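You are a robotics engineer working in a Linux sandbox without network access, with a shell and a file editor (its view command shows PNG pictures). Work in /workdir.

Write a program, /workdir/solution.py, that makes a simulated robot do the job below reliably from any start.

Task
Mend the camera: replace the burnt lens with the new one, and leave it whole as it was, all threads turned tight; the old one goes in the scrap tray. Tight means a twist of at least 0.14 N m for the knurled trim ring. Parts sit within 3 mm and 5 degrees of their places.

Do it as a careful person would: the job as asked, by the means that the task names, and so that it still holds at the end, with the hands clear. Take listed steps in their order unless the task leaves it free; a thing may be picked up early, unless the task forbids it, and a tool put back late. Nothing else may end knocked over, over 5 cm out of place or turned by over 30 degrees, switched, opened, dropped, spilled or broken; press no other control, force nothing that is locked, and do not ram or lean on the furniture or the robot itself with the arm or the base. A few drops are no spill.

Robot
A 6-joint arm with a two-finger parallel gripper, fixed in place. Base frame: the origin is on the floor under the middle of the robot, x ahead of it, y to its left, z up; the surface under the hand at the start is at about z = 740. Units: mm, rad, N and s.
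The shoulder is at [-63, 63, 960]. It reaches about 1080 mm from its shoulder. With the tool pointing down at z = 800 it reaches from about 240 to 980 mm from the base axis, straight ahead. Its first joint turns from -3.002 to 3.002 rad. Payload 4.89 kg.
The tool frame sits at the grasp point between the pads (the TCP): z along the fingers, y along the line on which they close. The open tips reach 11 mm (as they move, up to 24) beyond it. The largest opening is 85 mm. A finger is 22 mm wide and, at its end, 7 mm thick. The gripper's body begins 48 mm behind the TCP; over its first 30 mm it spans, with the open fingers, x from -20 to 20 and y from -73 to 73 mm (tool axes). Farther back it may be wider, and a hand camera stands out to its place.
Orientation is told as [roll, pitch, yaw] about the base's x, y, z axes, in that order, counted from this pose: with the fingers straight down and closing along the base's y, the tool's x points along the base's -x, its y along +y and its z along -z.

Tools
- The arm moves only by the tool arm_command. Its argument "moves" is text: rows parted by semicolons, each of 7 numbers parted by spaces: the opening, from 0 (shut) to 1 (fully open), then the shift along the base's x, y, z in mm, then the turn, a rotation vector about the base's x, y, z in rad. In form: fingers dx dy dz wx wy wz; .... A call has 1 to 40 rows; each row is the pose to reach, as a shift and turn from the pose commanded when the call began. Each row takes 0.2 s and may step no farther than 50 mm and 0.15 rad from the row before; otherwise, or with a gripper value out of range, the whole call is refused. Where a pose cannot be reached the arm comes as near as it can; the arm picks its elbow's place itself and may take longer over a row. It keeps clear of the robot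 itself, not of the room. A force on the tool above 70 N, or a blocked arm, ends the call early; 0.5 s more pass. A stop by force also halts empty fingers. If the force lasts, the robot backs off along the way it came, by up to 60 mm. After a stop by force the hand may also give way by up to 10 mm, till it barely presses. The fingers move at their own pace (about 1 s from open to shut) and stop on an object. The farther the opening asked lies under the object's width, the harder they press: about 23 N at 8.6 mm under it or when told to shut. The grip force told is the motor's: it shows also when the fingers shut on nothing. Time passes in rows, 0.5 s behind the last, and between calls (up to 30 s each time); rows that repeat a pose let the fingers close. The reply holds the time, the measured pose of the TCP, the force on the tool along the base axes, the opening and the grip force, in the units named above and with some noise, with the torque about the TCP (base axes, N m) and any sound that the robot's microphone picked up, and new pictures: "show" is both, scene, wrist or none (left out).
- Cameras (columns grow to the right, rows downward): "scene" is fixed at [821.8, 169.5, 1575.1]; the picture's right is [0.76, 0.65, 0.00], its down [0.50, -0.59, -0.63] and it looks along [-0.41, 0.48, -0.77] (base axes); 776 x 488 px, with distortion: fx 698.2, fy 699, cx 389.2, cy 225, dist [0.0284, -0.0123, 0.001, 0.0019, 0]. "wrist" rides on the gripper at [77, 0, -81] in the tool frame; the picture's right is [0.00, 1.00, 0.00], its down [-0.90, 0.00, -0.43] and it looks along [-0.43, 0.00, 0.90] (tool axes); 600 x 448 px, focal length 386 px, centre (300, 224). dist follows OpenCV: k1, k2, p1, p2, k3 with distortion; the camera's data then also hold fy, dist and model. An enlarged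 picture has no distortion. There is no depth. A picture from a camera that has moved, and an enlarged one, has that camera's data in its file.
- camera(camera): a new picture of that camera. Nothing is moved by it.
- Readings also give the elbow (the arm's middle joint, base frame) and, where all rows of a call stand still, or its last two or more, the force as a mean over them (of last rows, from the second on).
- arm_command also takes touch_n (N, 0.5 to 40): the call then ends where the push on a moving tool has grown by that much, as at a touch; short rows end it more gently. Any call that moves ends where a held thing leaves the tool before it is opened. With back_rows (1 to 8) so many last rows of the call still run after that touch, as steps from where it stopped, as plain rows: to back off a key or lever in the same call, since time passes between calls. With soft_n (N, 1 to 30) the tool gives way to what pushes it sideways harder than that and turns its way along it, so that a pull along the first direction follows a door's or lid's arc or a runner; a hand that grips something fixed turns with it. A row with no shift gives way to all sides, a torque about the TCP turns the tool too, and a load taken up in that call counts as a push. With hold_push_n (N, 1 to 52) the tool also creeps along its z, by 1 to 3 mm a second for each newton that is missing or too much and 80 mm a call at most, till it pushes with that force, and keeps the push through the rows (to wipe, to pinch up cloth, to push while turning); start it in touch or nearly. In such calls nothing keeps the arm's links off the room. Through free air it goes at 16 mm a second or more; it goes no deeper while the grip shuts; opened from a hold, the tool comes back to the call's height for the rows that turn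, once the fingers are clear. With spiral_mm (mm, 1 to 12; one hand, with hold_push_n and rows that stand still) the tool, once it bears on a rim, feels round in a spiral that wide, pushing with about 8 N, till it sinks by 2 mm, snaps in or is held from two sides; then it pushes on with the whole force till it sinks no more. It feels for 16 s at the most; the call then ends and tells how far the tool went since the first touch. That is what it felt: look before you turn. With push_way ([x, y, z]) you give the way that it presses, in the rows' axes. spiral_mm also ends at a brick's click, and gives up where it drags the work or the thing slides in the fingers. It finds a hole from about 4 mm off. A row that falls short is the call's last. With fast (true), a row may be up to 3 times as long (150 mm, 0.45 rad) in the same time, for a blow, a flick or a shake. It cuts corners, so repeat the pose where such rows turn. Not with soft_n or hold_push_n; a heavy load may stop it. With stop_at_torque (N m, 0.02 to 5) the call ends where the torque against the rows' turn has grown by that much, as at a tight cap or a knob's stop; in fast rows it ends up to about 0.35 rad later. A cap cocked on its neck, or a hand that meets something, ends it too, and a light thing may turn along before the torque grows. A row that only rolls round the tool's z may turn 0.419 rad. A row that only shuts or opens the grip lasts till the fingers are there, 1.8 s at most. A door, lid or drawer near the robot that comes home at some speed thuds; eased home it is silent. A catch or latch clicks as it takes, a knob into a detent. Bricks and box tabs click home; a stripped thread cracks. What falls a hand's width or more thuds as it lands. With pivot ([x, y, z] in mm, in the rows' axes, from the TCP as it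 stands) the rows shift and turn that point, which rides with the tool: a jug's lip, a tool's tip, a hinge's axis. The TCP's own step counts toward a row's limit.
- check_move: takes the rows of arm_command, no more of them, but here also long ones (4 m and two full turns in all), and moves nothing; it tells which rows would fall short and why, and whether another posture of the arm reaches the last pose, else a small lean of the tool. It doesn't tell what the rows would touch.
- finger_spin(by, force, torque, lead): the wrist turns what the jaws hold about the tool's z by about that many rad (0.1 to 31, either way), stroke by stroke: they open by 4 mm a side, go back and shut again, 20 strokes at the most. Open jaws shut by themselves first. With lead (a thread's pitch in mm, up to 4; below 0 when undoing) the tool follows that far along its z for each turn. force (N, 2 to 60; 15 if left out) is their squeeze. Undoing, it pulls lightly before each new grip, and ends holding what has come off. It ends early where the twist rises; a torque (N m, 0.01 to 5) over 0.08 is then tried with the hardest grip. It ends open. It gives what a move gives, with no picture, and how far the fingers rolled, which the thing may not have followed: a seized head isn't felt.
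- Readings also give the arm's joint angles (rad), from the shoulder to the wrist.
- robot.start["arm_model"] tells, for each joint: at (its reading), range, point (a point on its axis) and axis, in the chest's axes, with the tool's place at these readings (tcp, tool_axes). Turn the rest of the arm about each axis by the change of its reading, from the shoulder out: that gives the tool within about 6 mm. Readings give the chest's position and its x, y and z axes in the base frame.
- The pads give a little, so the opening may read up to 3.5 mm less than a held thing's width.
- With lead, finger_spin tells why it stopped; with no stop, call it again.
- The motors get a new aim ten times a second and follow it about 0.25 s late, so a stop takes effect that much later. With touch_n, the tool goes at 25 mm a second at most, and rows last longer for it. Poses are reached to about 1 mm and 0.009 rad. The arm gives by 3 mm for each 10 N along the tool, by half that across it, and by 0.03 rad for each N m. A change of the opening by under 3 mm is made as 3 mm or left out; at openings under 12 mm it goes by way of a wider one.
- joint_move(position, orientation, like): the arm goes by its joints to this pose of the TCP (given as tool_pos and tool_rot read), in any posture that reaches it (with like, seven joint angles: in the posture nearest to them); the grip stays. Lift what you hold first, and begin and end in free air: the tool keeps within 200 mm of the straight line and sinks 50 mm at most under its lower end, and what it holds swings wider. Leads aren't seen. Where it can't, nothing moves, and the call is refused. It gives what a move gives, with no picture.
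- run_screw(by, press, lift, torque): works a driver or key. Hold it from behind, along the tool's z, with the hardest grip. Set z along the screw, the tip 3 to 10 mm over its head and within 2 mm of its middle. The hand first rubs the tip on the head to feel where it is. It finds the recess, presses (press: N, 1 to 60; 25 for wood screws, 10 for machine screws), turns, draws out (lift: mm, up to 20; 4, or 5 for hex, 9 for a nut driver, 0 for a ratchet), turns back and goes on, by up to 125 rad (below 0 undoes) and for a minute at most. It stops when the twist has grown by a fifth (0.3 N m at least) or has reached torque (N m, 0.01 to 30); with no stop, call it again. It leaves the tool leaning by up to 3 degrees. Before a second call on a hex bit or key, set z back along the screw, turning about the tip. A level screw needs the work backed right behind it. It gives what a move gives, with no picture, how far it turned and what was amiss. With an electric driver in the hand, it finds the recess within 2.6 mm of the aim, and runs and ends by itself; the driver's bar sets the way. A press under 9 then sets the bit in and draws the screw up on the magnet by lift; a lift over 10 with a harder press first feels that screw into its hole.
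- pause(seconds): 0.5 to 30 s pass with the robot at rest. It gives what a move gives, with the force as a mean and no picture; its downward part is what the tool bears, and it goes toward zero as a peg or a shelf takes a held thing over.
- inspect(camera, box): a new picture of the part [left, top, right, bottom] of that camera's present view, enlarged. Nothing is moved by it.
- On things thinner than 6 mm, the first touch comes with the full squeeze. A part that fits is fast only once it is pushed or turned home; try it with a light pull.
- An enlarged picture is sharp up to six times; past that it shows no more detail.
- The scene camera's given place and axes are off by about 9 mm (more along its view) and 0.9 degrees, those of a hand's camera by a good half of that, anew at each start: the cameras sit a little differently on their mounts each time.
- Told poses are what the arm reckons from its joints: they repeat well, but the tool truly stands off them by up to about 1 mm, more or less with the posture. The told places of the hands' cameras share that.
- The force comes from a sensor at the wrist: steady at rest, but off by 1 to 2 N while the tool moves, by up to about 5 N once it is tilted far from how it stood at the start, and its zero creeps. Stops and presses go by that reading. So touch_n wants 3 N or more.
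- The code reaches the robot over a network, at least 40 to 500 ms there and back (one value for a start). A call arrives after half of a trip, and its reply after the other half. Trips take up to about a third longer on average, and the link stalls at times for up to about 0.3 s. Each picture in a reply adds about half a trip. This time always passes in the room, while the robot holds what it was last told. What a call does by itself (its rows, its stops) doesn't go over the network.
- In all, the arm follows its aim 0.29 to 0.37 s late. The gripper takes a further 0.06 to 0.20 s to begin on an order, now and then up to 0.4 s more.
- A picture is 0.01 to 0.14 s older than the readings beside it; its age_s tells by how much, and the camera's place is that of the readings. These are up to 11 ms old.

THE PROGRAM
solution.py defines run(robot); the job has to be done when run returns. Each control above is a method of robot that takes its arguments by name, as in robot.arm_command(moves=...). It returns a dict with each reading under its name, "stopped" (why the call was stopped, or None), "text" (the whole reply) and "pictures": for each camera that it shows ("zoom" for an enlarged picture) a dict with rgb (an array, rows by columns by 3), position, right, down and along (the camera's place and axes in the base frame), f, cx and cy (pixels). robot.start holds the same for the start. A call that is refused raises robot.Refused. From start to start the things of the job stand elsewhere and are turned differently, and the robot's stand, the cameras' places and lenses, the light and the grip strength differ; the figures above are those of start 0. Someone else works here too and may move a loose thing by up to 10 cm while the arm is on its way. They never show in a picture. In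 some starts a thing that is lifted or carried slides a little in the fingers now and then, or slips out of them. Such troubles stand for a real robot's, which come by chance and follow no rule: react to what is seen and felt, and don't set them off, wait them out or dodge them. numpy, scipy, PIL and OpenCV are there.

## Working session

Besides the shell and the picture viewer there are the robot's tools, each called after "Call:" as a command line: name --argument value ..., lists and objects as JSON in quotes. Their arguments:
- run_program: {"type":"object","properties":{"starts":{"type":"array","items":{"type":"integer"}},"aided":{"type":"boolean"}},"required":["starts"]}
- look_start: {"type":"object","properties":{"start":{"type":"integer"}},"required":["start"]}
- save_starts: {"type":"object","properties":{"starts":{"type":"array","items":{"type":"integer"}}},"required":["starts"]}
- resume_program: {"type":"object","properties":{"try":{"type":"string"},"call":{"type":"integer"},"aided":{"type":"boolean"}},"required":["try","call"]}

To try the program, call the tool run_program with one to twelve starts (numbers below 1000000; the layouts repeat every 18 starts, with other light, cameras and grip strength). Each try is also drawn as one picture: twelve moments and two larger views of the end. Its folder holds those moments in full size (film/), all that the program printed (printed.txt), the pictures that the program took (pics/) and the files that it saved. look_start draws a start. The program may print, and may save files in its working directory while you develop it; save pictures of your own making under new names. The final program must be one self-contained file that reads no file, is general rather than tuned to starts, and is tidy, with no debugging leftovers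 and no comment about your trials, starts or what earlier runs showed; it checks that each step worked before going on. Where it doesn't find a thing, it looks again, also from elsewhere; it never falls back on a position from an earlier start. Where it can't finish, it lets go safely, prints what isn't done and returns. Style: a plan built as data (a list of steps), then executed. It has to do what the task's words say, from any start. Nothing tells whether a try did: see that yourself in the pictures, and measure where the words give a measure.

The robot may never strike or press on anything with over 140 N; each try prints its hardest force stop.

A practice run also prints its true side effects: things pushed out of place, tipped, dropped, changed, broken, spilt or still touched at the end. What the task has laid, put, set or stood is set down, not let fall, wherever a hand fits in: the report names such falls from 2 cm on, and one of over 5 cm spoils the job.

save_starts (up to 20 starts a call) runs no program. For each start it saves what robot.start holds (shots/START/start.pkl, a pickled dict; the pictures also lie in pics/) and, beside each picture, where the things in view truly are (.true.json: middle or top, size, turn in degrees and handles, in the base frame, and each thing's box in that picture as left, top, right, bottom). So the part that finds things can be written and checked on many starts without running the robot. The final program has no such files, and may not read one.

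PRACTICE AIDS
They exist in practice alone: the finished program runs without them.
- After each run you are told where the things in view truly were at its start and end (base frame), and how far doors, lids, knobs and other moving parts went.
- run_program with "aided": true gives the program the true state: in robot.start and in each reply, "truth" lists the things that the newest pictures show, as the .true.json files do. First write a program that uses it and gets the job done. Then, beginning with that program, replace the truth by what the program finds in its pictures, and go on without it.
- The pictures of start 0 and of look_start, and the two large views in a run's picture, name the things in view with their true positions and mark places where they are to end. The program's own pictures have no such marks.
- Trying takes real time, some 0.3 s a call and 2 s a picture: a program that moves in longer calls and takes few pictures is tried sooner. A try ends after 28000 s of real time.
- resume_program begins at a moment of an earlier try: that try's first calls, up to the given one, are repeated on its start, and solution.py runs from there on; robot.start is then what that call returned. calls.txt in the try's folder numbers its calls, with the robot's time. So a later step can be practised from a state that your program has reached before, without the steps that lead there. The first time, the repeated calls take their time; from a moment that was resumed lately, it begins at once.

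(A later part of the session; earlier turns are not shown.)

View /workdir/pics/ov0.png

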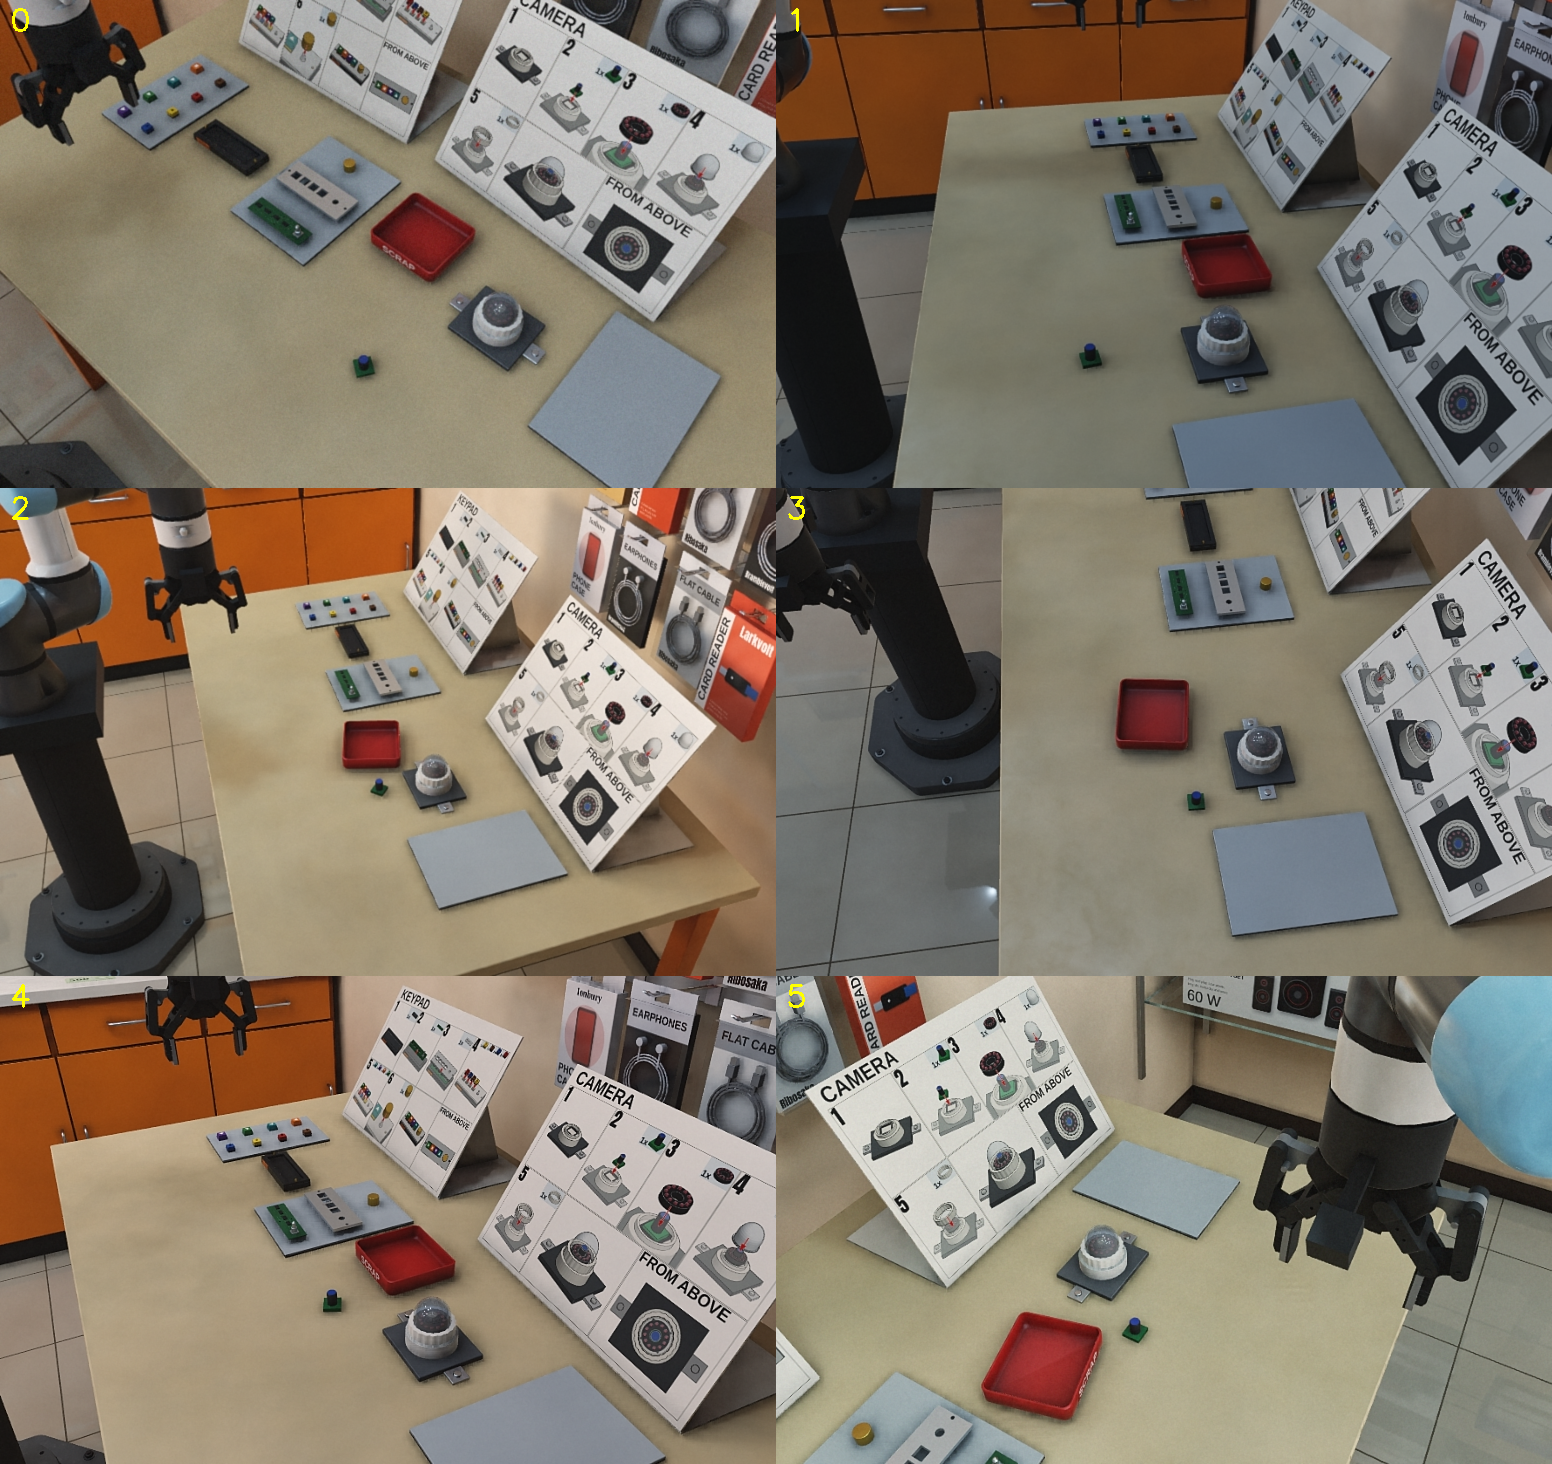

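View /workdir/pics/ov1.png

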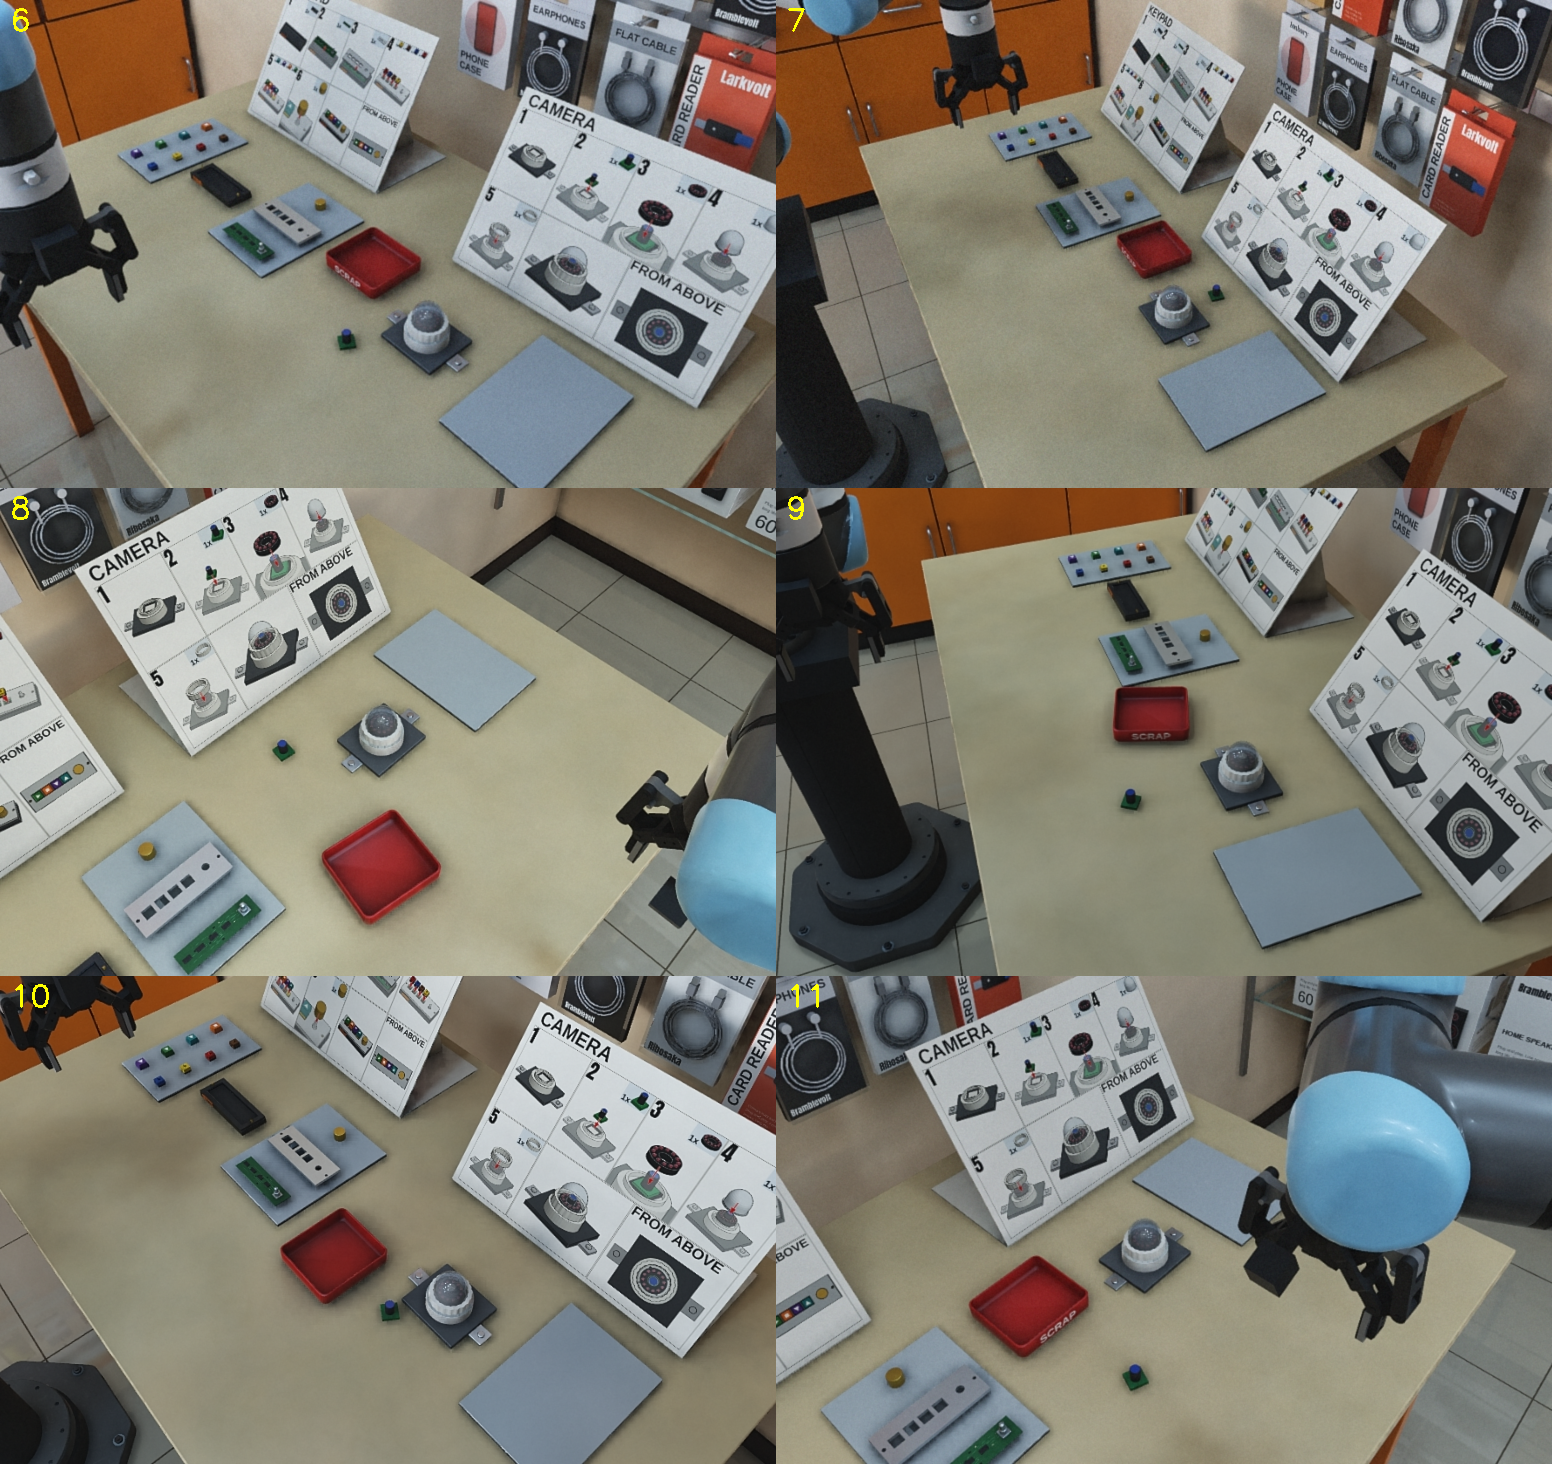

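View /workdir/pics/ov2.png

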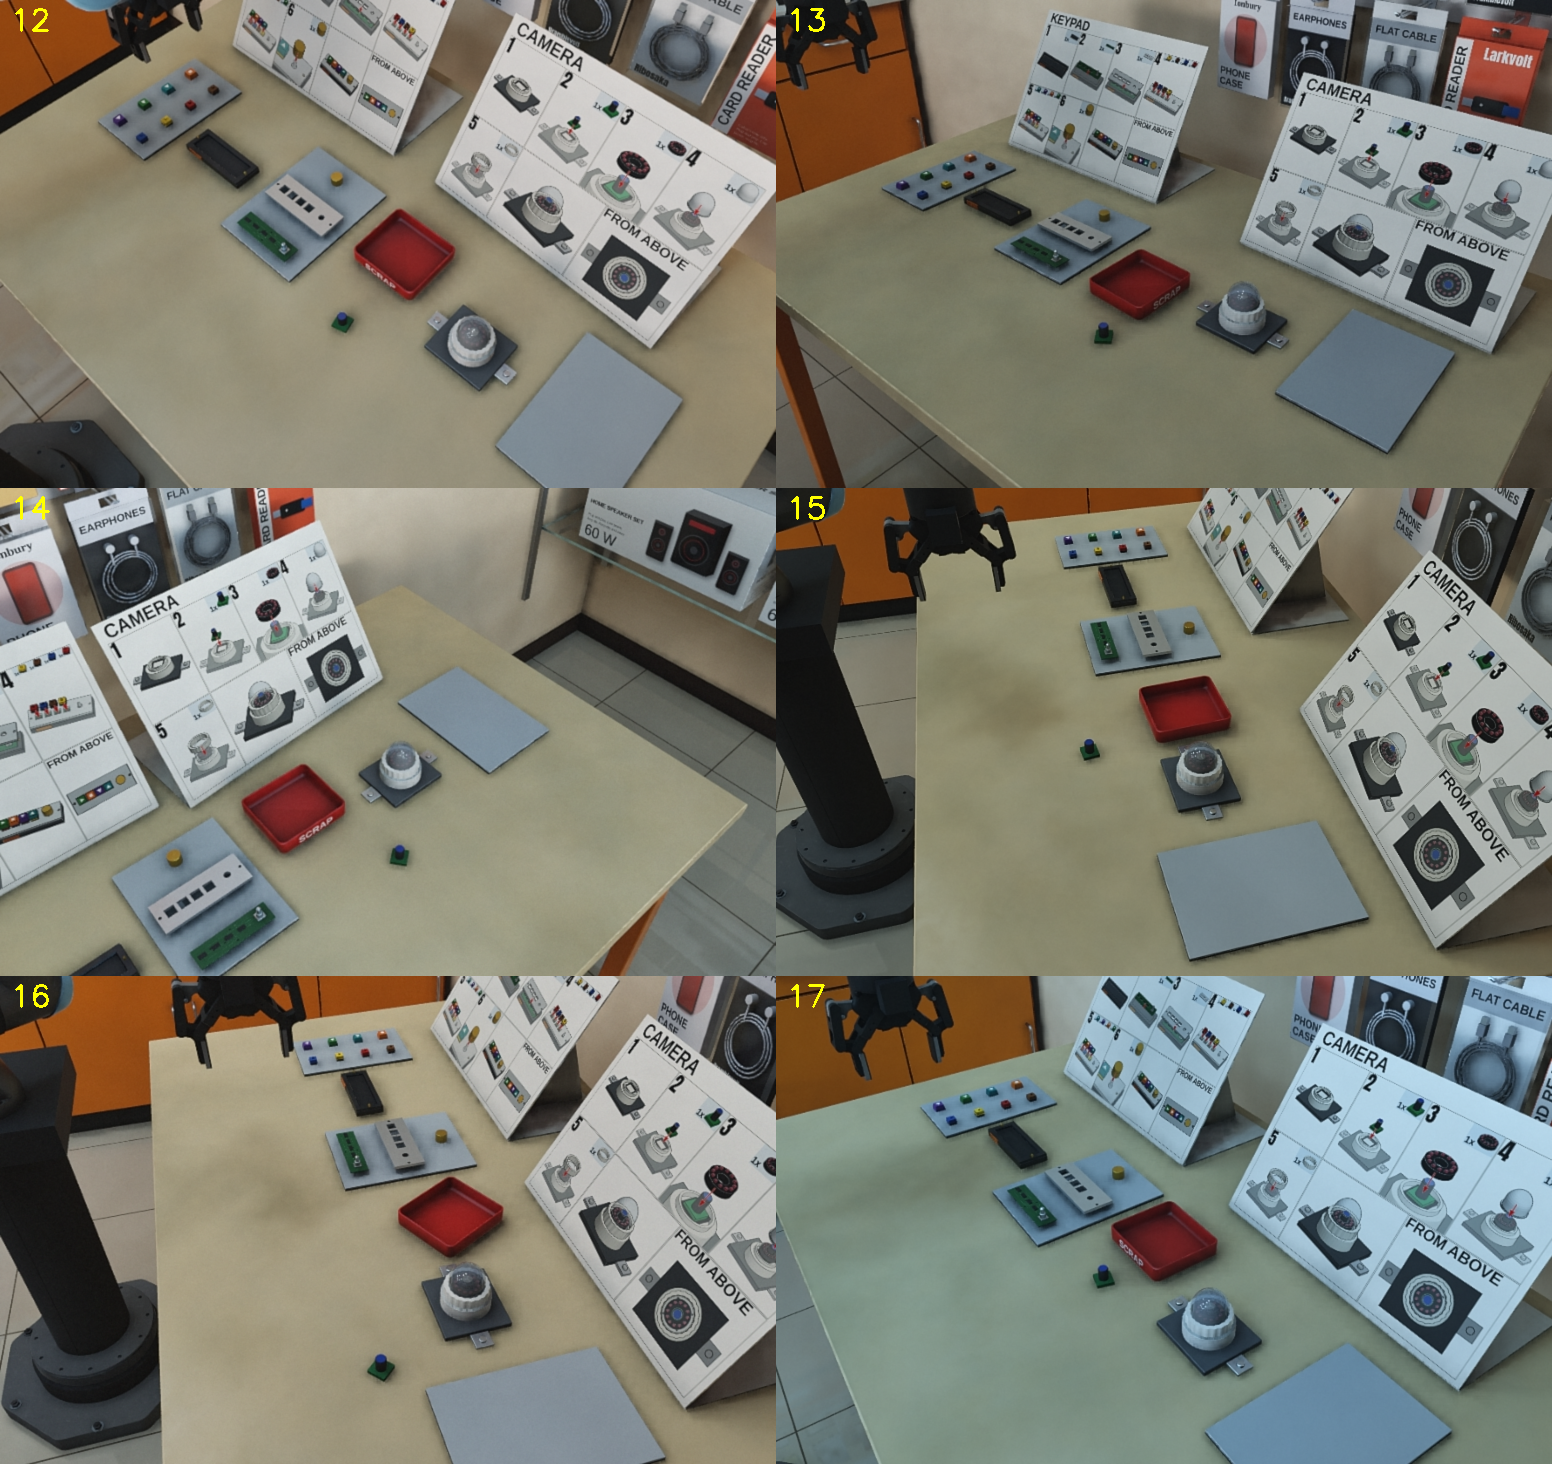

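```bash
cd /workdir; cat > base.py <<'E'
import numpy as np, cv2
from scipy.spatial.transform import Rotation as Rot
R0=np.diag([-1.,1,-1])
def proj(pic,P):
    d=np.atleast_2d(P)-pic['position']
    x=d@pic['right'];y=d@pic['down'];z=d@pic['along']
    x=x/z;y=y/z
    if 'dist' in pic:
        k1,k2,p1,p2,k3=pic['dist'];r=x*x+y*y;g=1+k1*r+k2*r*r+k3*r**3
        x,y=x*g+2*p1*x*y+p2*(r+2*x*x),y*g+p1*(r+2*y*y)+2*p2*x*y
    return np.stack([pic['cx']+pic['f']*x,pic['cy']+pic.get('fy',pic['f'])*y],-1)
class Arm:
    def __init__(s,robot):
        s.r=robot;s.last=robot.start
        s.p=np.array(robot.start['tool_pos'],float);s.R=Rot.from_euler('xyz',robot.start['tool_rot']);s.g=1.0
    def show(s,r,tag=''):
        s.last=r
        print(tag,'t',r.get('time_s'),r.get('tool_pos'),r.get('tool_rot'),'F',r.get('force'),'T',r.get('torque'),'op',r.get('opening'),r.get('grip_force'),'j6',r['joint angles'][-1] if 'joint angles' in r else None,'STOP' ,r.get('stopped'))
        extra=[l for l in r['text'].split('\n') if l.split(':')[0] not in ('time_s','tool_pos','tool_rot','force','torque','opening','grip_force','joint angles','elbow','chest position','chest axes')]
        if extra: print('     ',extra)
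        return r
    def sync(s):
        s.p=np.array(s.last['tool_pos'],float);s.R=Rot.from_euler('xyz',s.last['tool_rot'])
    def go(s,p=None,yaw=None,g=None,step=40,hold=0,R=None,tag='go',**kw):
        p=s.p if p is None else np.array(p,float)
        if R is None: R=s.R if yaw is None else Rot.from_euler('z',yaw)
        if g is not None: s.g=g/85
        d=p-s.p;w=(R*s.R.inv()).as_rotvec()
        n=int(max(1,np.ceil(np.linalg.norm(d)/step),np.ceil(np.linalg.norm(w)/.14)))
        rows=[[s.g,*(d*k/n),*(w*k/n)] for k in range(1,n+1)]
        rows+=[rows[-1]]*hold
        r=s.r.arm_command(moves=';'.join(' '.join('%.4f'%v for v in row) for row in rows),**kw)
        s.p=p;s.R=R
        s.show(r,tag)
        if r['stopped']: s.sync()
        return r
    def zoom(s,P,half,cam='wrist'):
        pic=s.r.camera(camera=cam)['pictures'][cam]
        u,v=proj(pic,P)[0]
        H,W=pic['rgb'].shape[:2]
        return s.r.inspect(camera=cam,box=[int(max(0,u-half*4/3)),int(max(0,v-half)),int(min(W,u+half*4/3)),int(min(H,v+half))])['pictures']['zoom']
def T(r,name):
    for t in r['truth'] if isinstance(r['truth'],list) else r['truth']['things']:
        if t['name']==name: return t
E
cat > exp1.py <<'E'
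def run(robot):
    a=Arm(robot)
    print(robot.start['truth'])
    for box in ([480,10,630,110],[560,50,700,180],[440,90,580,220],[570,170,700,300],[660,110,776,230],[440,275,555,375]):
        r=robot.inspect(camera='scene',box=box)
        print(r['text'],{k:(v.shape if k=='rgb' else v) for k,v in r['pictures']['zoom'].items()})
    C=np.array([610,660,780.])
    a.go([610,660,900],yaw=0,show='both')
    a.zoom(C,90)
    a.go([610,660,840],yaw=0,show='wrist')
    a.zoom(C,110)
    a.go([515,496,840],yaw=0,show='wrist')
    a.zoom([515,496,750],50)
    a.go([515,496,790],yaw=0,show='wrist')
    a.zoom([515,496,750],60)
    a.go([515,496,900],yaw=0)
    a.go([800,660,900],yaw=0,show='both')
E
cat base.py exp1.py > solution.py
```

```text
(no output)
```

Call:
run_program --starts '[0]' --aided true

```text
start 0: the program ran to its end; ended at 14 s after 20 calls; force stops 0; side effects: none; picture: runs/003_start0/film.png
truly, at the start (base frame, mm): new lens middle [515.0, 496.0, 752.0], turned -35.0 degrees; lamp ring middle [610.0, 660.0, 776.0], turned 0.0 degrees; clear dome middle [610.0, 660.0, 792.0], turned 0.0 degrees; knurled trim ring middle [610.0, 660.0, 774.0], turned 0.0 degrees; burnt lens middle [610.0, 660.0, 778.0], turned 0.0 degrees; wdc scrap top [440.0, 710.0, 744.0], turned 0.0 degrees; keypad board middle [260.0, 590.0, 764.0], turned 0.0 degrees; keypad case middle [80.0, 650.0, 750.0], turned 0.0 degrees; switch plate middle [260.0, 670.0, 756.0], turned 0.0 degrees; plate holder middle [260.0, 670.0, 747.0], turned 0.0 degrees; volume knob middle [260.0, 745.0, 753.0], turned 0.0 degrees
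truly, at the end (base frame, mm): new lens middle [515.0, 496.0, 752.0], turned -35.0 degrees; lamp ring middle [610.0, 660.0, 776.0], turned 0.0 degrees; clear dome middle [610.0, 660.0, 792.0], turned 0.0 degrees; knurled trim ring middle [610.0, 660.0, 774.0], turned 0.0 degrees; wdc scrap top [440.0, 710.0, 744.0], turned 0.0 degrees; camera parts holder middle [795.0, 680.0, 743.0], turned 0.0 degrees; scrap tray middle [440.0, 710.0, 753.0], turned 0.0 degrees; leaflet middle [569.0, 926.0, 873.0], turned -6.0 degrees
76, 3)}
3.76 times; it has an f, cx and cy of its own {'position': array([ 821.8,  169.5, 1575.1]), 'right': array([0.7599, 0.65  , 0.    ]), 'down': array([ 0.5035, -0.5887, -0.6324]), 'along': array([-0.411 ,  0.4806, -0.7747]), 'f': 2621.8, 'cx': -64.2, 'cy': 505.9, 'age_s': 0.033, 'rgb': (487, 776, 3)}
3.77 times; it has an f, cx and cy of its own {'position': array([ 821.8,  169.5, 1575.1]), 'right': array([0.7599, 0.65  , 0.    ]), 'down': array([ 0.5035, -0.5887, -0.6324]), 'along': array([-0.411 ,  0.4806, -0.7747]), 'f': 2628.9, 'cx': -531.9, 'cy': 206.5, 'age_s': 0.027, 'rgb': (487, 776, 3)}
4.09 times; it has an f, cx and cy of its own {'position': array([ 821.8,  169.5, 1575.1]), 'right': array([0.7599, 0.65  , 0.    ]), 'down': array([ 0.5035, -0.5887, -0.6324]), 'along': array([-0.411 ,  0.4806, -0.7747]), 'f': 2855.2, 'cx': -944.8, 'cy': 467.4, 'age_s': 0.021, 'rgb': (487, 776, 3)}
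4.89 times; it has an f, cx and cy of its own {'position': array([ 821.8,  169.5, 1575.1]), 'right': array([0.7599, 0.65  , 0.    ]), 'down': array([ 0.5035, -0.5887, -0.6324]), 'along': array([-0.411 ,  0.4806, -0.7747]), 'f': 3412.7, 'cx': -139.7, 'cy': -243.2, 'age_s': 0.025, 'rgb': (487, 776, 3)}
go t 4.5 [609.7, 659.6, 899.6] [0.0, 0.002, 0.0] F [-0.5, 0.7, -0.4] T [-0.1, -0.1, 0.0] op 85.1 0.1 j6 0.719 STOP None
      ["joints allow a turn about the tool's z of: [2.269, -3.665]"]
go t 6.1 [609.9, 660.1, 840.1] [0.0, 0.0, 0.0] F [-0.1, -0.3, -0.9] T [0.05, -0.04, 0.0] op 85.1 0.0 j6 0.721 STOP None
      ["joints allow a turn about the tool's z of: [2.269, -3.665]"]
go t 8.3 [514.8, 496.2, 839.6] [0.003, -0.002, 0.0] F [-0.7, -0.4, -0.7] T [0.05, -0.11, 0.0] op 85.1 0.0 j6 0.628 STOP None
      ["joints allow a turn about the tool's z of: [2.443, -3.665]"]
go t 9.8 [514.8, 496.1, 789.6] [0.0, 0.0, 0.0] F [-0.5, 0.1, -0.6] T [0.0, -0.08, 0.01] op 85.1 0.0 j6 0.628 STOP None
      ["joints allow a turn about the tool's z of: [2.443, -3.665]"]
go t 11.6 [514.7, 496.4, 900.1] [0.002, -0.002, 0.0] F [-0.7, -0.4, -0.9] T [0.06, -0.1, -0.01] op 85.1 0.0 j6 0.628 STOP None
      ["joints allow a turn about the tool's z of: [2.443, -3.665]"]
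go t 13.9 [725.2, 616.7, 899.1] [0.002, -0.002, 0.0] F [-0.3, 0.0, -0.5] T [-0.02, -0.05, 0.02] op 85.1 0.1 j6 0.6 STOP None
      ['out of reach, approached as far as the arm can: row 7 (row 7: joint 3 at its end (1 is at the shoulder); short by 13.0 mm and 0.0 rad)', "joints allow a turn about the tool's z of: [2.443, -3.491]"]
```

```bash
cd /workdir; ls runs/003_start0 runs/003_start0/pics; head -c 2500 runs/003_start0/printed.txt; cat runs/003_start0/calls.txt | cut -c1-200
cat > mont.py <<'E'
import sys,cv2,numpy as np
def mont(out,files,cols=2,w=776,h=488):
    ims=[]
    for f in files:
        im=cv2.imread(f) if isinstance(f,str) else f
        s=min(w/im.shape[1],h/im.shape[0]); im=cv2.resize(im,None,fx=s,fy=s,interpolation=cv2.INTER_AREA if s<1 else cv2.INTER_CUBIC)
        c=np.zeros((h,w,3),np.uint8); c[:min(h,im.shape[0]),:min(w,im.shape[1])]=im[:h,:w]
        if isinstance(f,str): cv2.putText(c,'/'.join(f.split('/')[-3:]).replace('pics/',''),(5,15),0,.5,(0,255,255),1)
        ims.append(c)
    while len(ims)%cols: ims.append(np.zeros((h,w,3),np.uint8))
    cv2.imwrite(out,np.vstack([np.hstack(ims[i:i+cols]) for i in range(0,len(ims),cols)]))
if __name__=='__main__':
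    mont(sys.argv[1],sys.argv[5:],int(sys.argv[2]),int(sys.argv[3]),int(sys.argv[4]))
E
python3 mont.py pics/m.png 2 776 488 $(ls runs/003_start0/pics/*zoom*.png | head -6)
python3 mont.py pics/m2.png 2 600 448 $(ls runs/003_start0/pics/*zoom*.png | tail -4) $(ls runs/003_start0/pics/*wrist*.png | sed -n '2p;4p')
```

```text
runs/003_start0:
calls.txt
film
film.png
pics
printed.txt
solution.py

runs/003_start0/pics:
000_scene.json
000_scene.png
000_wrist.json
000_wrist.png
001_zoom.json
001_zoom.png
002_zoom.json
002_zoom.png
003_zoom.json
003_zoom.png
004_zoom.json
004_zoom.png
005_zoom.json
005_zoom.png
006_zoom.json
006_zoom.png
007_scene.json
007_scene.png
007_wrist.json
007_wrist.png
008_wrist.json
008_wrist.png
009_zoom.json
009_zoom.png
010_wrist.json
010_wrist.png
011_wrist.json
011_wrist.png
012_zoom.json
012_zoom.png
013_wrist.json
013_wrist.png
014_wrist.json
014_wrist.png
015_zoom.json
015_zoom.png
016_wrist.json
016_wrist.png
018_wrist.json
018_wrist.png
019_zoom.json
019_zoom.png
021_scene.json
021_scene.png
021_wrist.json
021_wrist.png
[{'name': 'new lens', 'centre': [515.0, 496.0, 752.0], 'size': [24.0, 24.0, 24.0], 'yaw': -35.0, 'tilt': 0, 'foot_top_z': [740.0, 764.0]}, {'name': 'lamp ring', 'centre': [610.0, 660.0, 776.0], 'size': [38.0, 38.0, 8.0], 'yaw': 0.0, 'tilt': 0, 'foot_top_z': [772.0, 780.0]}, {'name': 'clear dome', 'centre': [610.0, 660.0, 792.0], 'size': [51.0, 51.0, 40.0], 'yaw': 0.0, 'tilt': 0, 'foot_top_z': [772.0, 811.0]}, {'name': 'knurled trim ring', 'centre': [610.0, 660.0, 774.0], 'size': [59.0, 59.0, 14.0], 'yaw': 0.0, 'tilt': 0, 'foot_top_z': [767.0, 781.0]}, {'name': 'burnt lens', 'centre': [610.0, 660.0, 778.0], 'size': [24.0, 24.0, 24.0], 'yaw': 0.0, 'tilt': 0, 'foot_top_z': [766.0, 790.0]}, {'name': 'wdc scrap', 'top': [440.0,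 710.0, 744.0], 'size': [114.0, 104.0], 'yaw': 0.0}, {'name': 'keypad board', 'centre': [260.0, 590.0, 764.0], 'size': [110.0, 30.0, 20.0], 'yaw': 0.0, 'tilt': 0, 'foot_top_z': [754.0, 774.0]}, {'name': 'keypad case', 'centre': [80.0, 650.0, 750.0], 'size': [132.0, 50.0, 21.0], 'yaw': 0.0, 'tilt': 0, 'foot_top_z': [740.0, 761.0]}, {'name': 'switch plate', 'centre': [260.0, 670.0, 756.0], 'size': [130.0, 50.0, 5.0], 'yaw': 0.0, 'tilt': 0, 'foot_top_z': [754.0, 759.0]}, {'name': 'plate holder', 'centre': [260.0, 670.0, 747.0], 'size': [160.0, 220.0, 14.0], 'yaw': 0.0, 'tilt': 0, 'foot_top_z': [740.0, 754.0]}, {'name': 'volume knob', 'centre': [260.0, 745.0, 753.0], 'size': [20.0, 20.0, 15.0], 'yaw': 0.0, 'tilt': 0, 'foot_top_z': [746.0, 761.0]}]
4.88 times; it has an f, cx and cy of its own {'position': array([ 821.8,  169.5, 1575.1]), 'right': array([0.7599, 0.65  , 0.    ]), 'down': array([ 0.5035, -0.5887, -0.6324]), 'along': array([-0.411 ,  0.4806, -0.7747]), 'f': 3409.8, 'cx': -417.5, 'cy': 1046.1, 'age_s': 0.026, 'rgb': (487, 776, 3)}
3.77 times; it has an f, cx and cy of its own {'position': array([ 821.8,  169.5, 1575.1]), 'right': array([0.7599, 0.65  , 0.    ]), 'down': array([ 0.5035, -0.5887, -0.6324]), 'along': array([-0.411 ,  0.4806, -0.7747]), 'f': 2628.9, 'cx': -512.9, 'cy': 655.9, 'age_s': 0.02, 'rgb': (487, 776, 3)}
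3.76 times; it has an f, cx and cy of its own {'position': array([ 821.8,  169.5, 1575.1]), 'right': array([0.7599, 0.65  , 0.    ]), 'down': array([ 0.5035, -0.5887, -0.6324]), 'along': array([-0.411 ,  0.4806, -0.7747]), 'f': 2621.8, 'cx': -64.2, 'cy': 505.9, 'age_s': 0.033, 'rgb': (487, 776, 3)}
3.77 times; it has an f, cx and cy of its own {'position': array([ 821.8,  169.5, 1575.1]), 'right': array([0.751 0.1 s inspect
2 0.2 s inspect
3 0.4 s inspect
4 0.6 s inspect
5 0.8 s inspect
6 0.9 s inspect
7 4.5 s arm_command
8 4.8 s camera
9 4.9 s inspect
10 6.1 s arm_command
11 6.3 s camera
12 6.5 s inspect
13 8.3 s arm_command
14 8.5 s camera
15 8.6 s inspect
16 9.8 s arm_command
17 10.0 s camera
18 10.2 s inspect
19 11.6 s arm_command
20 13.9 s arm_command
```

View /workdir/pics/m.png

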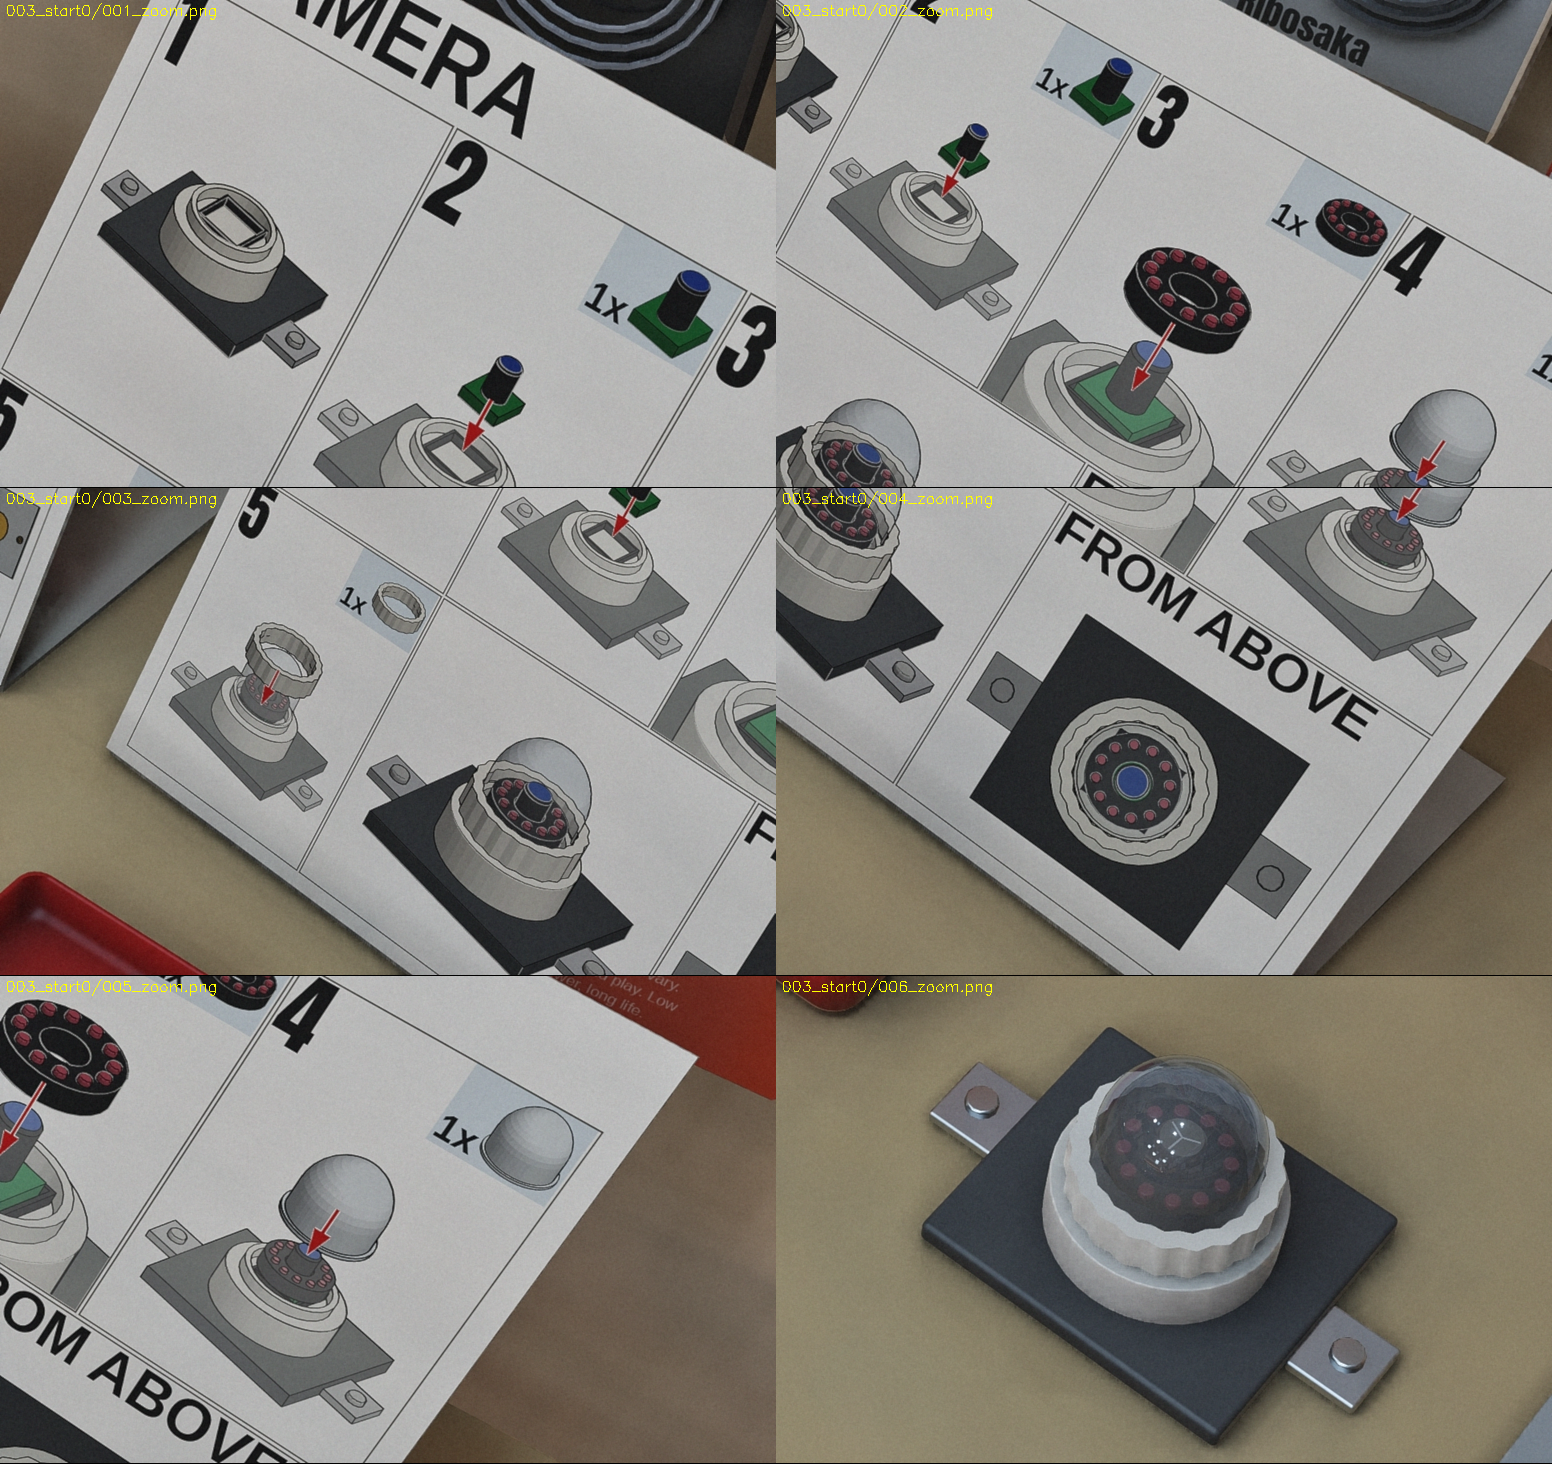

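View /workdir/pics/m2.png

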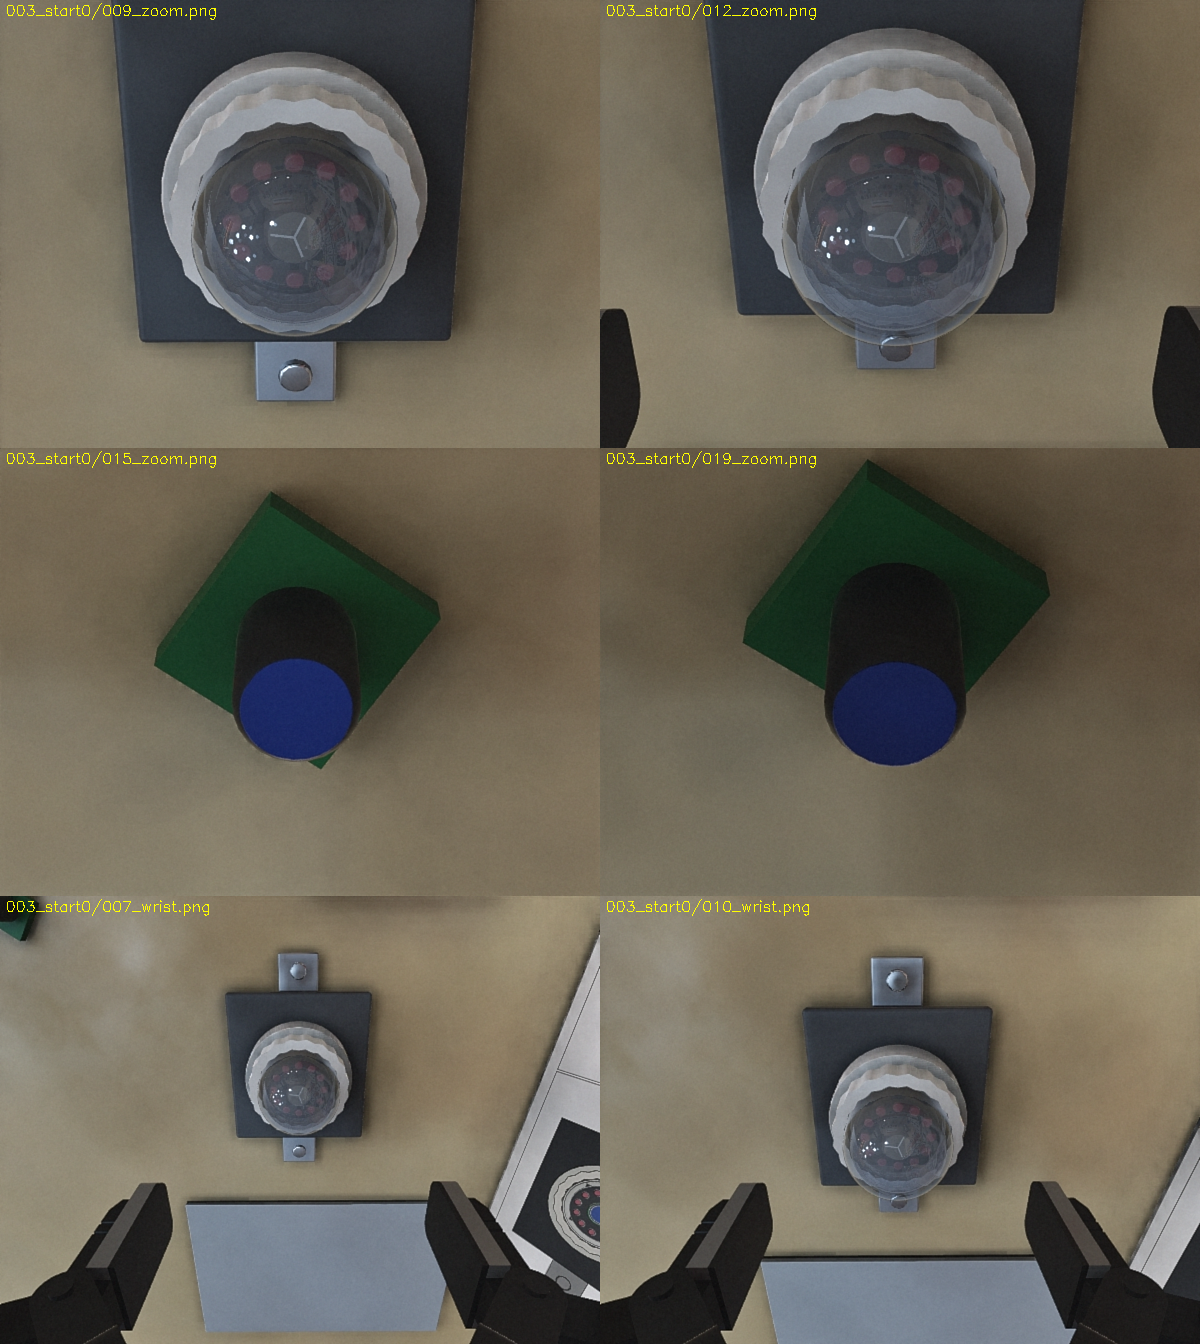

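```bash
cd /workdir; cat > exp2.py <<'E'
def run(robot):
    a=Arm(robot)
    a.go([600,500,850],yaw=0)
    for g in (85,70,59,48,38,26,14):
        a.go([600,500,772],g=g,hold=3,tag=f'g{g}')
        a.go([600,500,745],touch_n=4,tag='touch')
        a.show(robot.pause(seconds=0.5))
        a.sync()
    a.go([600,500,850],g=75)
    a.go([610,660,850])
    a.go([610,660,787],hold=2,show='wrist')
    a.go(g=50,hold=4,show='wrist')
    r=a.show(robot.finger_spin(by=-3,force=30,lead=-1.5),'spin')
    r=robot.camera(camera='wrist');print(T(r,'knurled trim ring'))
    r=a.show(robot.finger_spin(by=-3,force=30,lead=-1.5),'spin')
    r=robot.camera(camera='wrist');print(T(r,'knurled trim ring'))
    r=a.show(robot.finger_spin(by=-20,force=30,lead=-1.5),'spin')
    r=robot.camera(camera='wrist');print(T(r,'knurled trim ring'))
E
cat base.py exp2.py > solution.py
```

```text
(no output)
```

Call:
run_program --starts '[0]' --aided true

```text
start 0: the program ran to its end; ended at 116 s after 32 calls; force stops 0; side effects: wdc ring is still touched; picture: runs/004_start0/film.png
truly, at the start (base frame, mm): new lens middle [515.0, 496.0, 752.0], turned -35.0 degrees; lamp ring middle [610.0, 660.0, 776.0], turned 0.0 degrees; clear dome middle [610.0, 660.0, 792.0], turned 0.0 degrees; knurled trim ring middle [610.0, 660.0, 774.0], turned 0.0 degrees; burnt lens middle [610.0, 660.0, 778.0], turned 0.0 degrees; wdc scrap top [440.0, 710.0, 744.0], turned 0.0 degrees; keypad board middle [260.0, 590.0, 764.0], turned 0.0 degrees; keypad case middle [80.0, 650.0, 750.0], turned 0.0 degrees; switch plate middle [260.0, 670.0, 756.0], turned 0.0 degrees; plate holder middle [260.0, 670.0, 747.0], turned 0.0 degrees; volume knob middle [260.0, 745.0, 753.0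], turned 0.0 degrees
truly, at the end (base frame, mm): new lens middle [515.0, 496.0, 752.0], turned -35.0 degrees; lamp ring middle [610.0, 660.0, 776.0], turned 0.0 degrees; clear dome middle [610.0, 660.0, 792.0], turned 0.0 degrees; knurled trim ring middle [610.0, 660.0, 782.0], turned 13.0 degrees; burnt lens middle [610.0, 660.0, 778.0], turned 0.0 degrees; scrap tray middle [440.0, 710.0, 753.0], turned 0.0 degrees; camera parts holder middle [795.0, 680.0, 743.0], turned 0.0 degrees; leaflet middle [569.0, 926.0, 873.0], turned -6.0 degrees; switch plate middle [260.0, 670.0, 756.0], turned 0.0 degrees; plate holder middle [260.0, 670.0, 747.0], turned 0.0 degrees; volume knob middle [260.0, 745.0, 753.0], turned 0.0 degrees
e on the tool changed by as much as was asked; the commanded pose now lies on the row's line, as far along as the tool got
      ["joints allow a turn about the tool's z of: [2.443, -3.491]", "stopped in row 1: the force on the tool changed by as much as was asked; the commanded pose now lies on the row's line, as far along as the tool got"]
 t 33.2 [599.6, 500.0, 764.6] [0.0, 0.0, 0.0] F [-0.4, 0.2, -0.9] T [-0.02, -0.06, 0.01] op 14.0 0.1 j6 0.564 STOP None
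      ['mean force: [-0.27, 0.09, -0.68]']
go t 34.6 [600.0, 500.1, 849.6] [-0.002, 0.002, 0.0] F [0.0, -0.4, -0.8] T [0.06, -0.02, -0.01] op 75.2 0.0 j6 0.564 STOP None
      ["joints allow a turn about the tool's z of: [2.443, -3.491]"]
go t 36.5 [609.6, 659.8, 849.2] [-0.003, 0.002, 0.0] F [-0.7, -0.7, -0.8] T [0.12, -0.12, 0.0] op 75.2 0.1 j6 0.721 STOP None
      ["joints allow a turn about the tool's z of: [2.269, -3.665]"]
go t 38.1 [610.1, 659.9, 786.5] [-0.002, 0.002, 0.0] F [-0.5, 0.0, -0.5] T [0.01, -0.07, 0.01] op 75.2 0.1 j6 0.719 STOP None
      ['mean force: [-0.12, 0.16, -0.47]', "joints allow a turn about the tool's z of: [2.269, -3.665]"]
go t 40.5 [610.1, 659.9, 786.7] [-0.002, 0.002, 0.0] F [-0.3, 0.0, 0.2] T [0.02, -0.05, 0.01] op 58.9 18.5 j6 0.719 STOP None
      ['mean force: [-0.35, 0.01, 0.12]', "joints allow a turn about the tool's z of: [2.269, -3.665]"]
spin t 52.1 [610.4, 659.7, 787.6] [-0.002, 0.002, 2.995] F [-1.0, -0.1, -0.2] T [0.02, -0.15, 0.01] op 73.1 0.0 j6 -2.276 STOP None
      ['mean force: [-0.82, -0.18, -0.5]', 'fingers rolled: -3.002', 'strokes: 2']
{'name': 'knurled trim ring', 'centre': [610.0, 660.0, 774.0], 'size': [59.0, 59.0, 14.0], 'yaw': 172.0, 'tilt': 0, 'foot_top_z': [767.0, 781.0]}
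spin t 83.4 [610.1, 659.8, 788.7] [-0.002, 0.0, 2.857] F [-0.2, 0.2, -0.8] T [-0.02, -0.03, 0.0] op 73.1 0.1 j6 -2.138 STOP None
      ['mean force: [-0.36, 0.1, -0.86]', 'fingers rolled: -3.002', 'strokes: 3']
{'name': 'knurled trim ring', 'centre': [610.0, 660.0, 775.0], 'size': [59.0, 59.0, 14.0], 'yaw': -16.0, 'tilt': 0, 'foot_top_z': [768.0, 782.0]}
spin t 115.9 [610.4, 659.9, 796.1] [-0.002, -0.003, -2.904] F [-1.0, 0.0, -1.2] T [0.0, -0.15, -0.01] op 58.9 22.8 j6 -2.66 STOP it has come off its thread and is still held
      ['fingers rolled: -6.807', 'strokes: 3', 'stopped: it has come off its thread and is still held']
{'name': 'knurled trim ring', 'centre': [610.0, 660.0, 782.0], 'size': [59.0, 59.0, 14.0], 'yaw': 13.0, 'tilt': 0, 'foot_top_z': [775.0, 789.0]}
```

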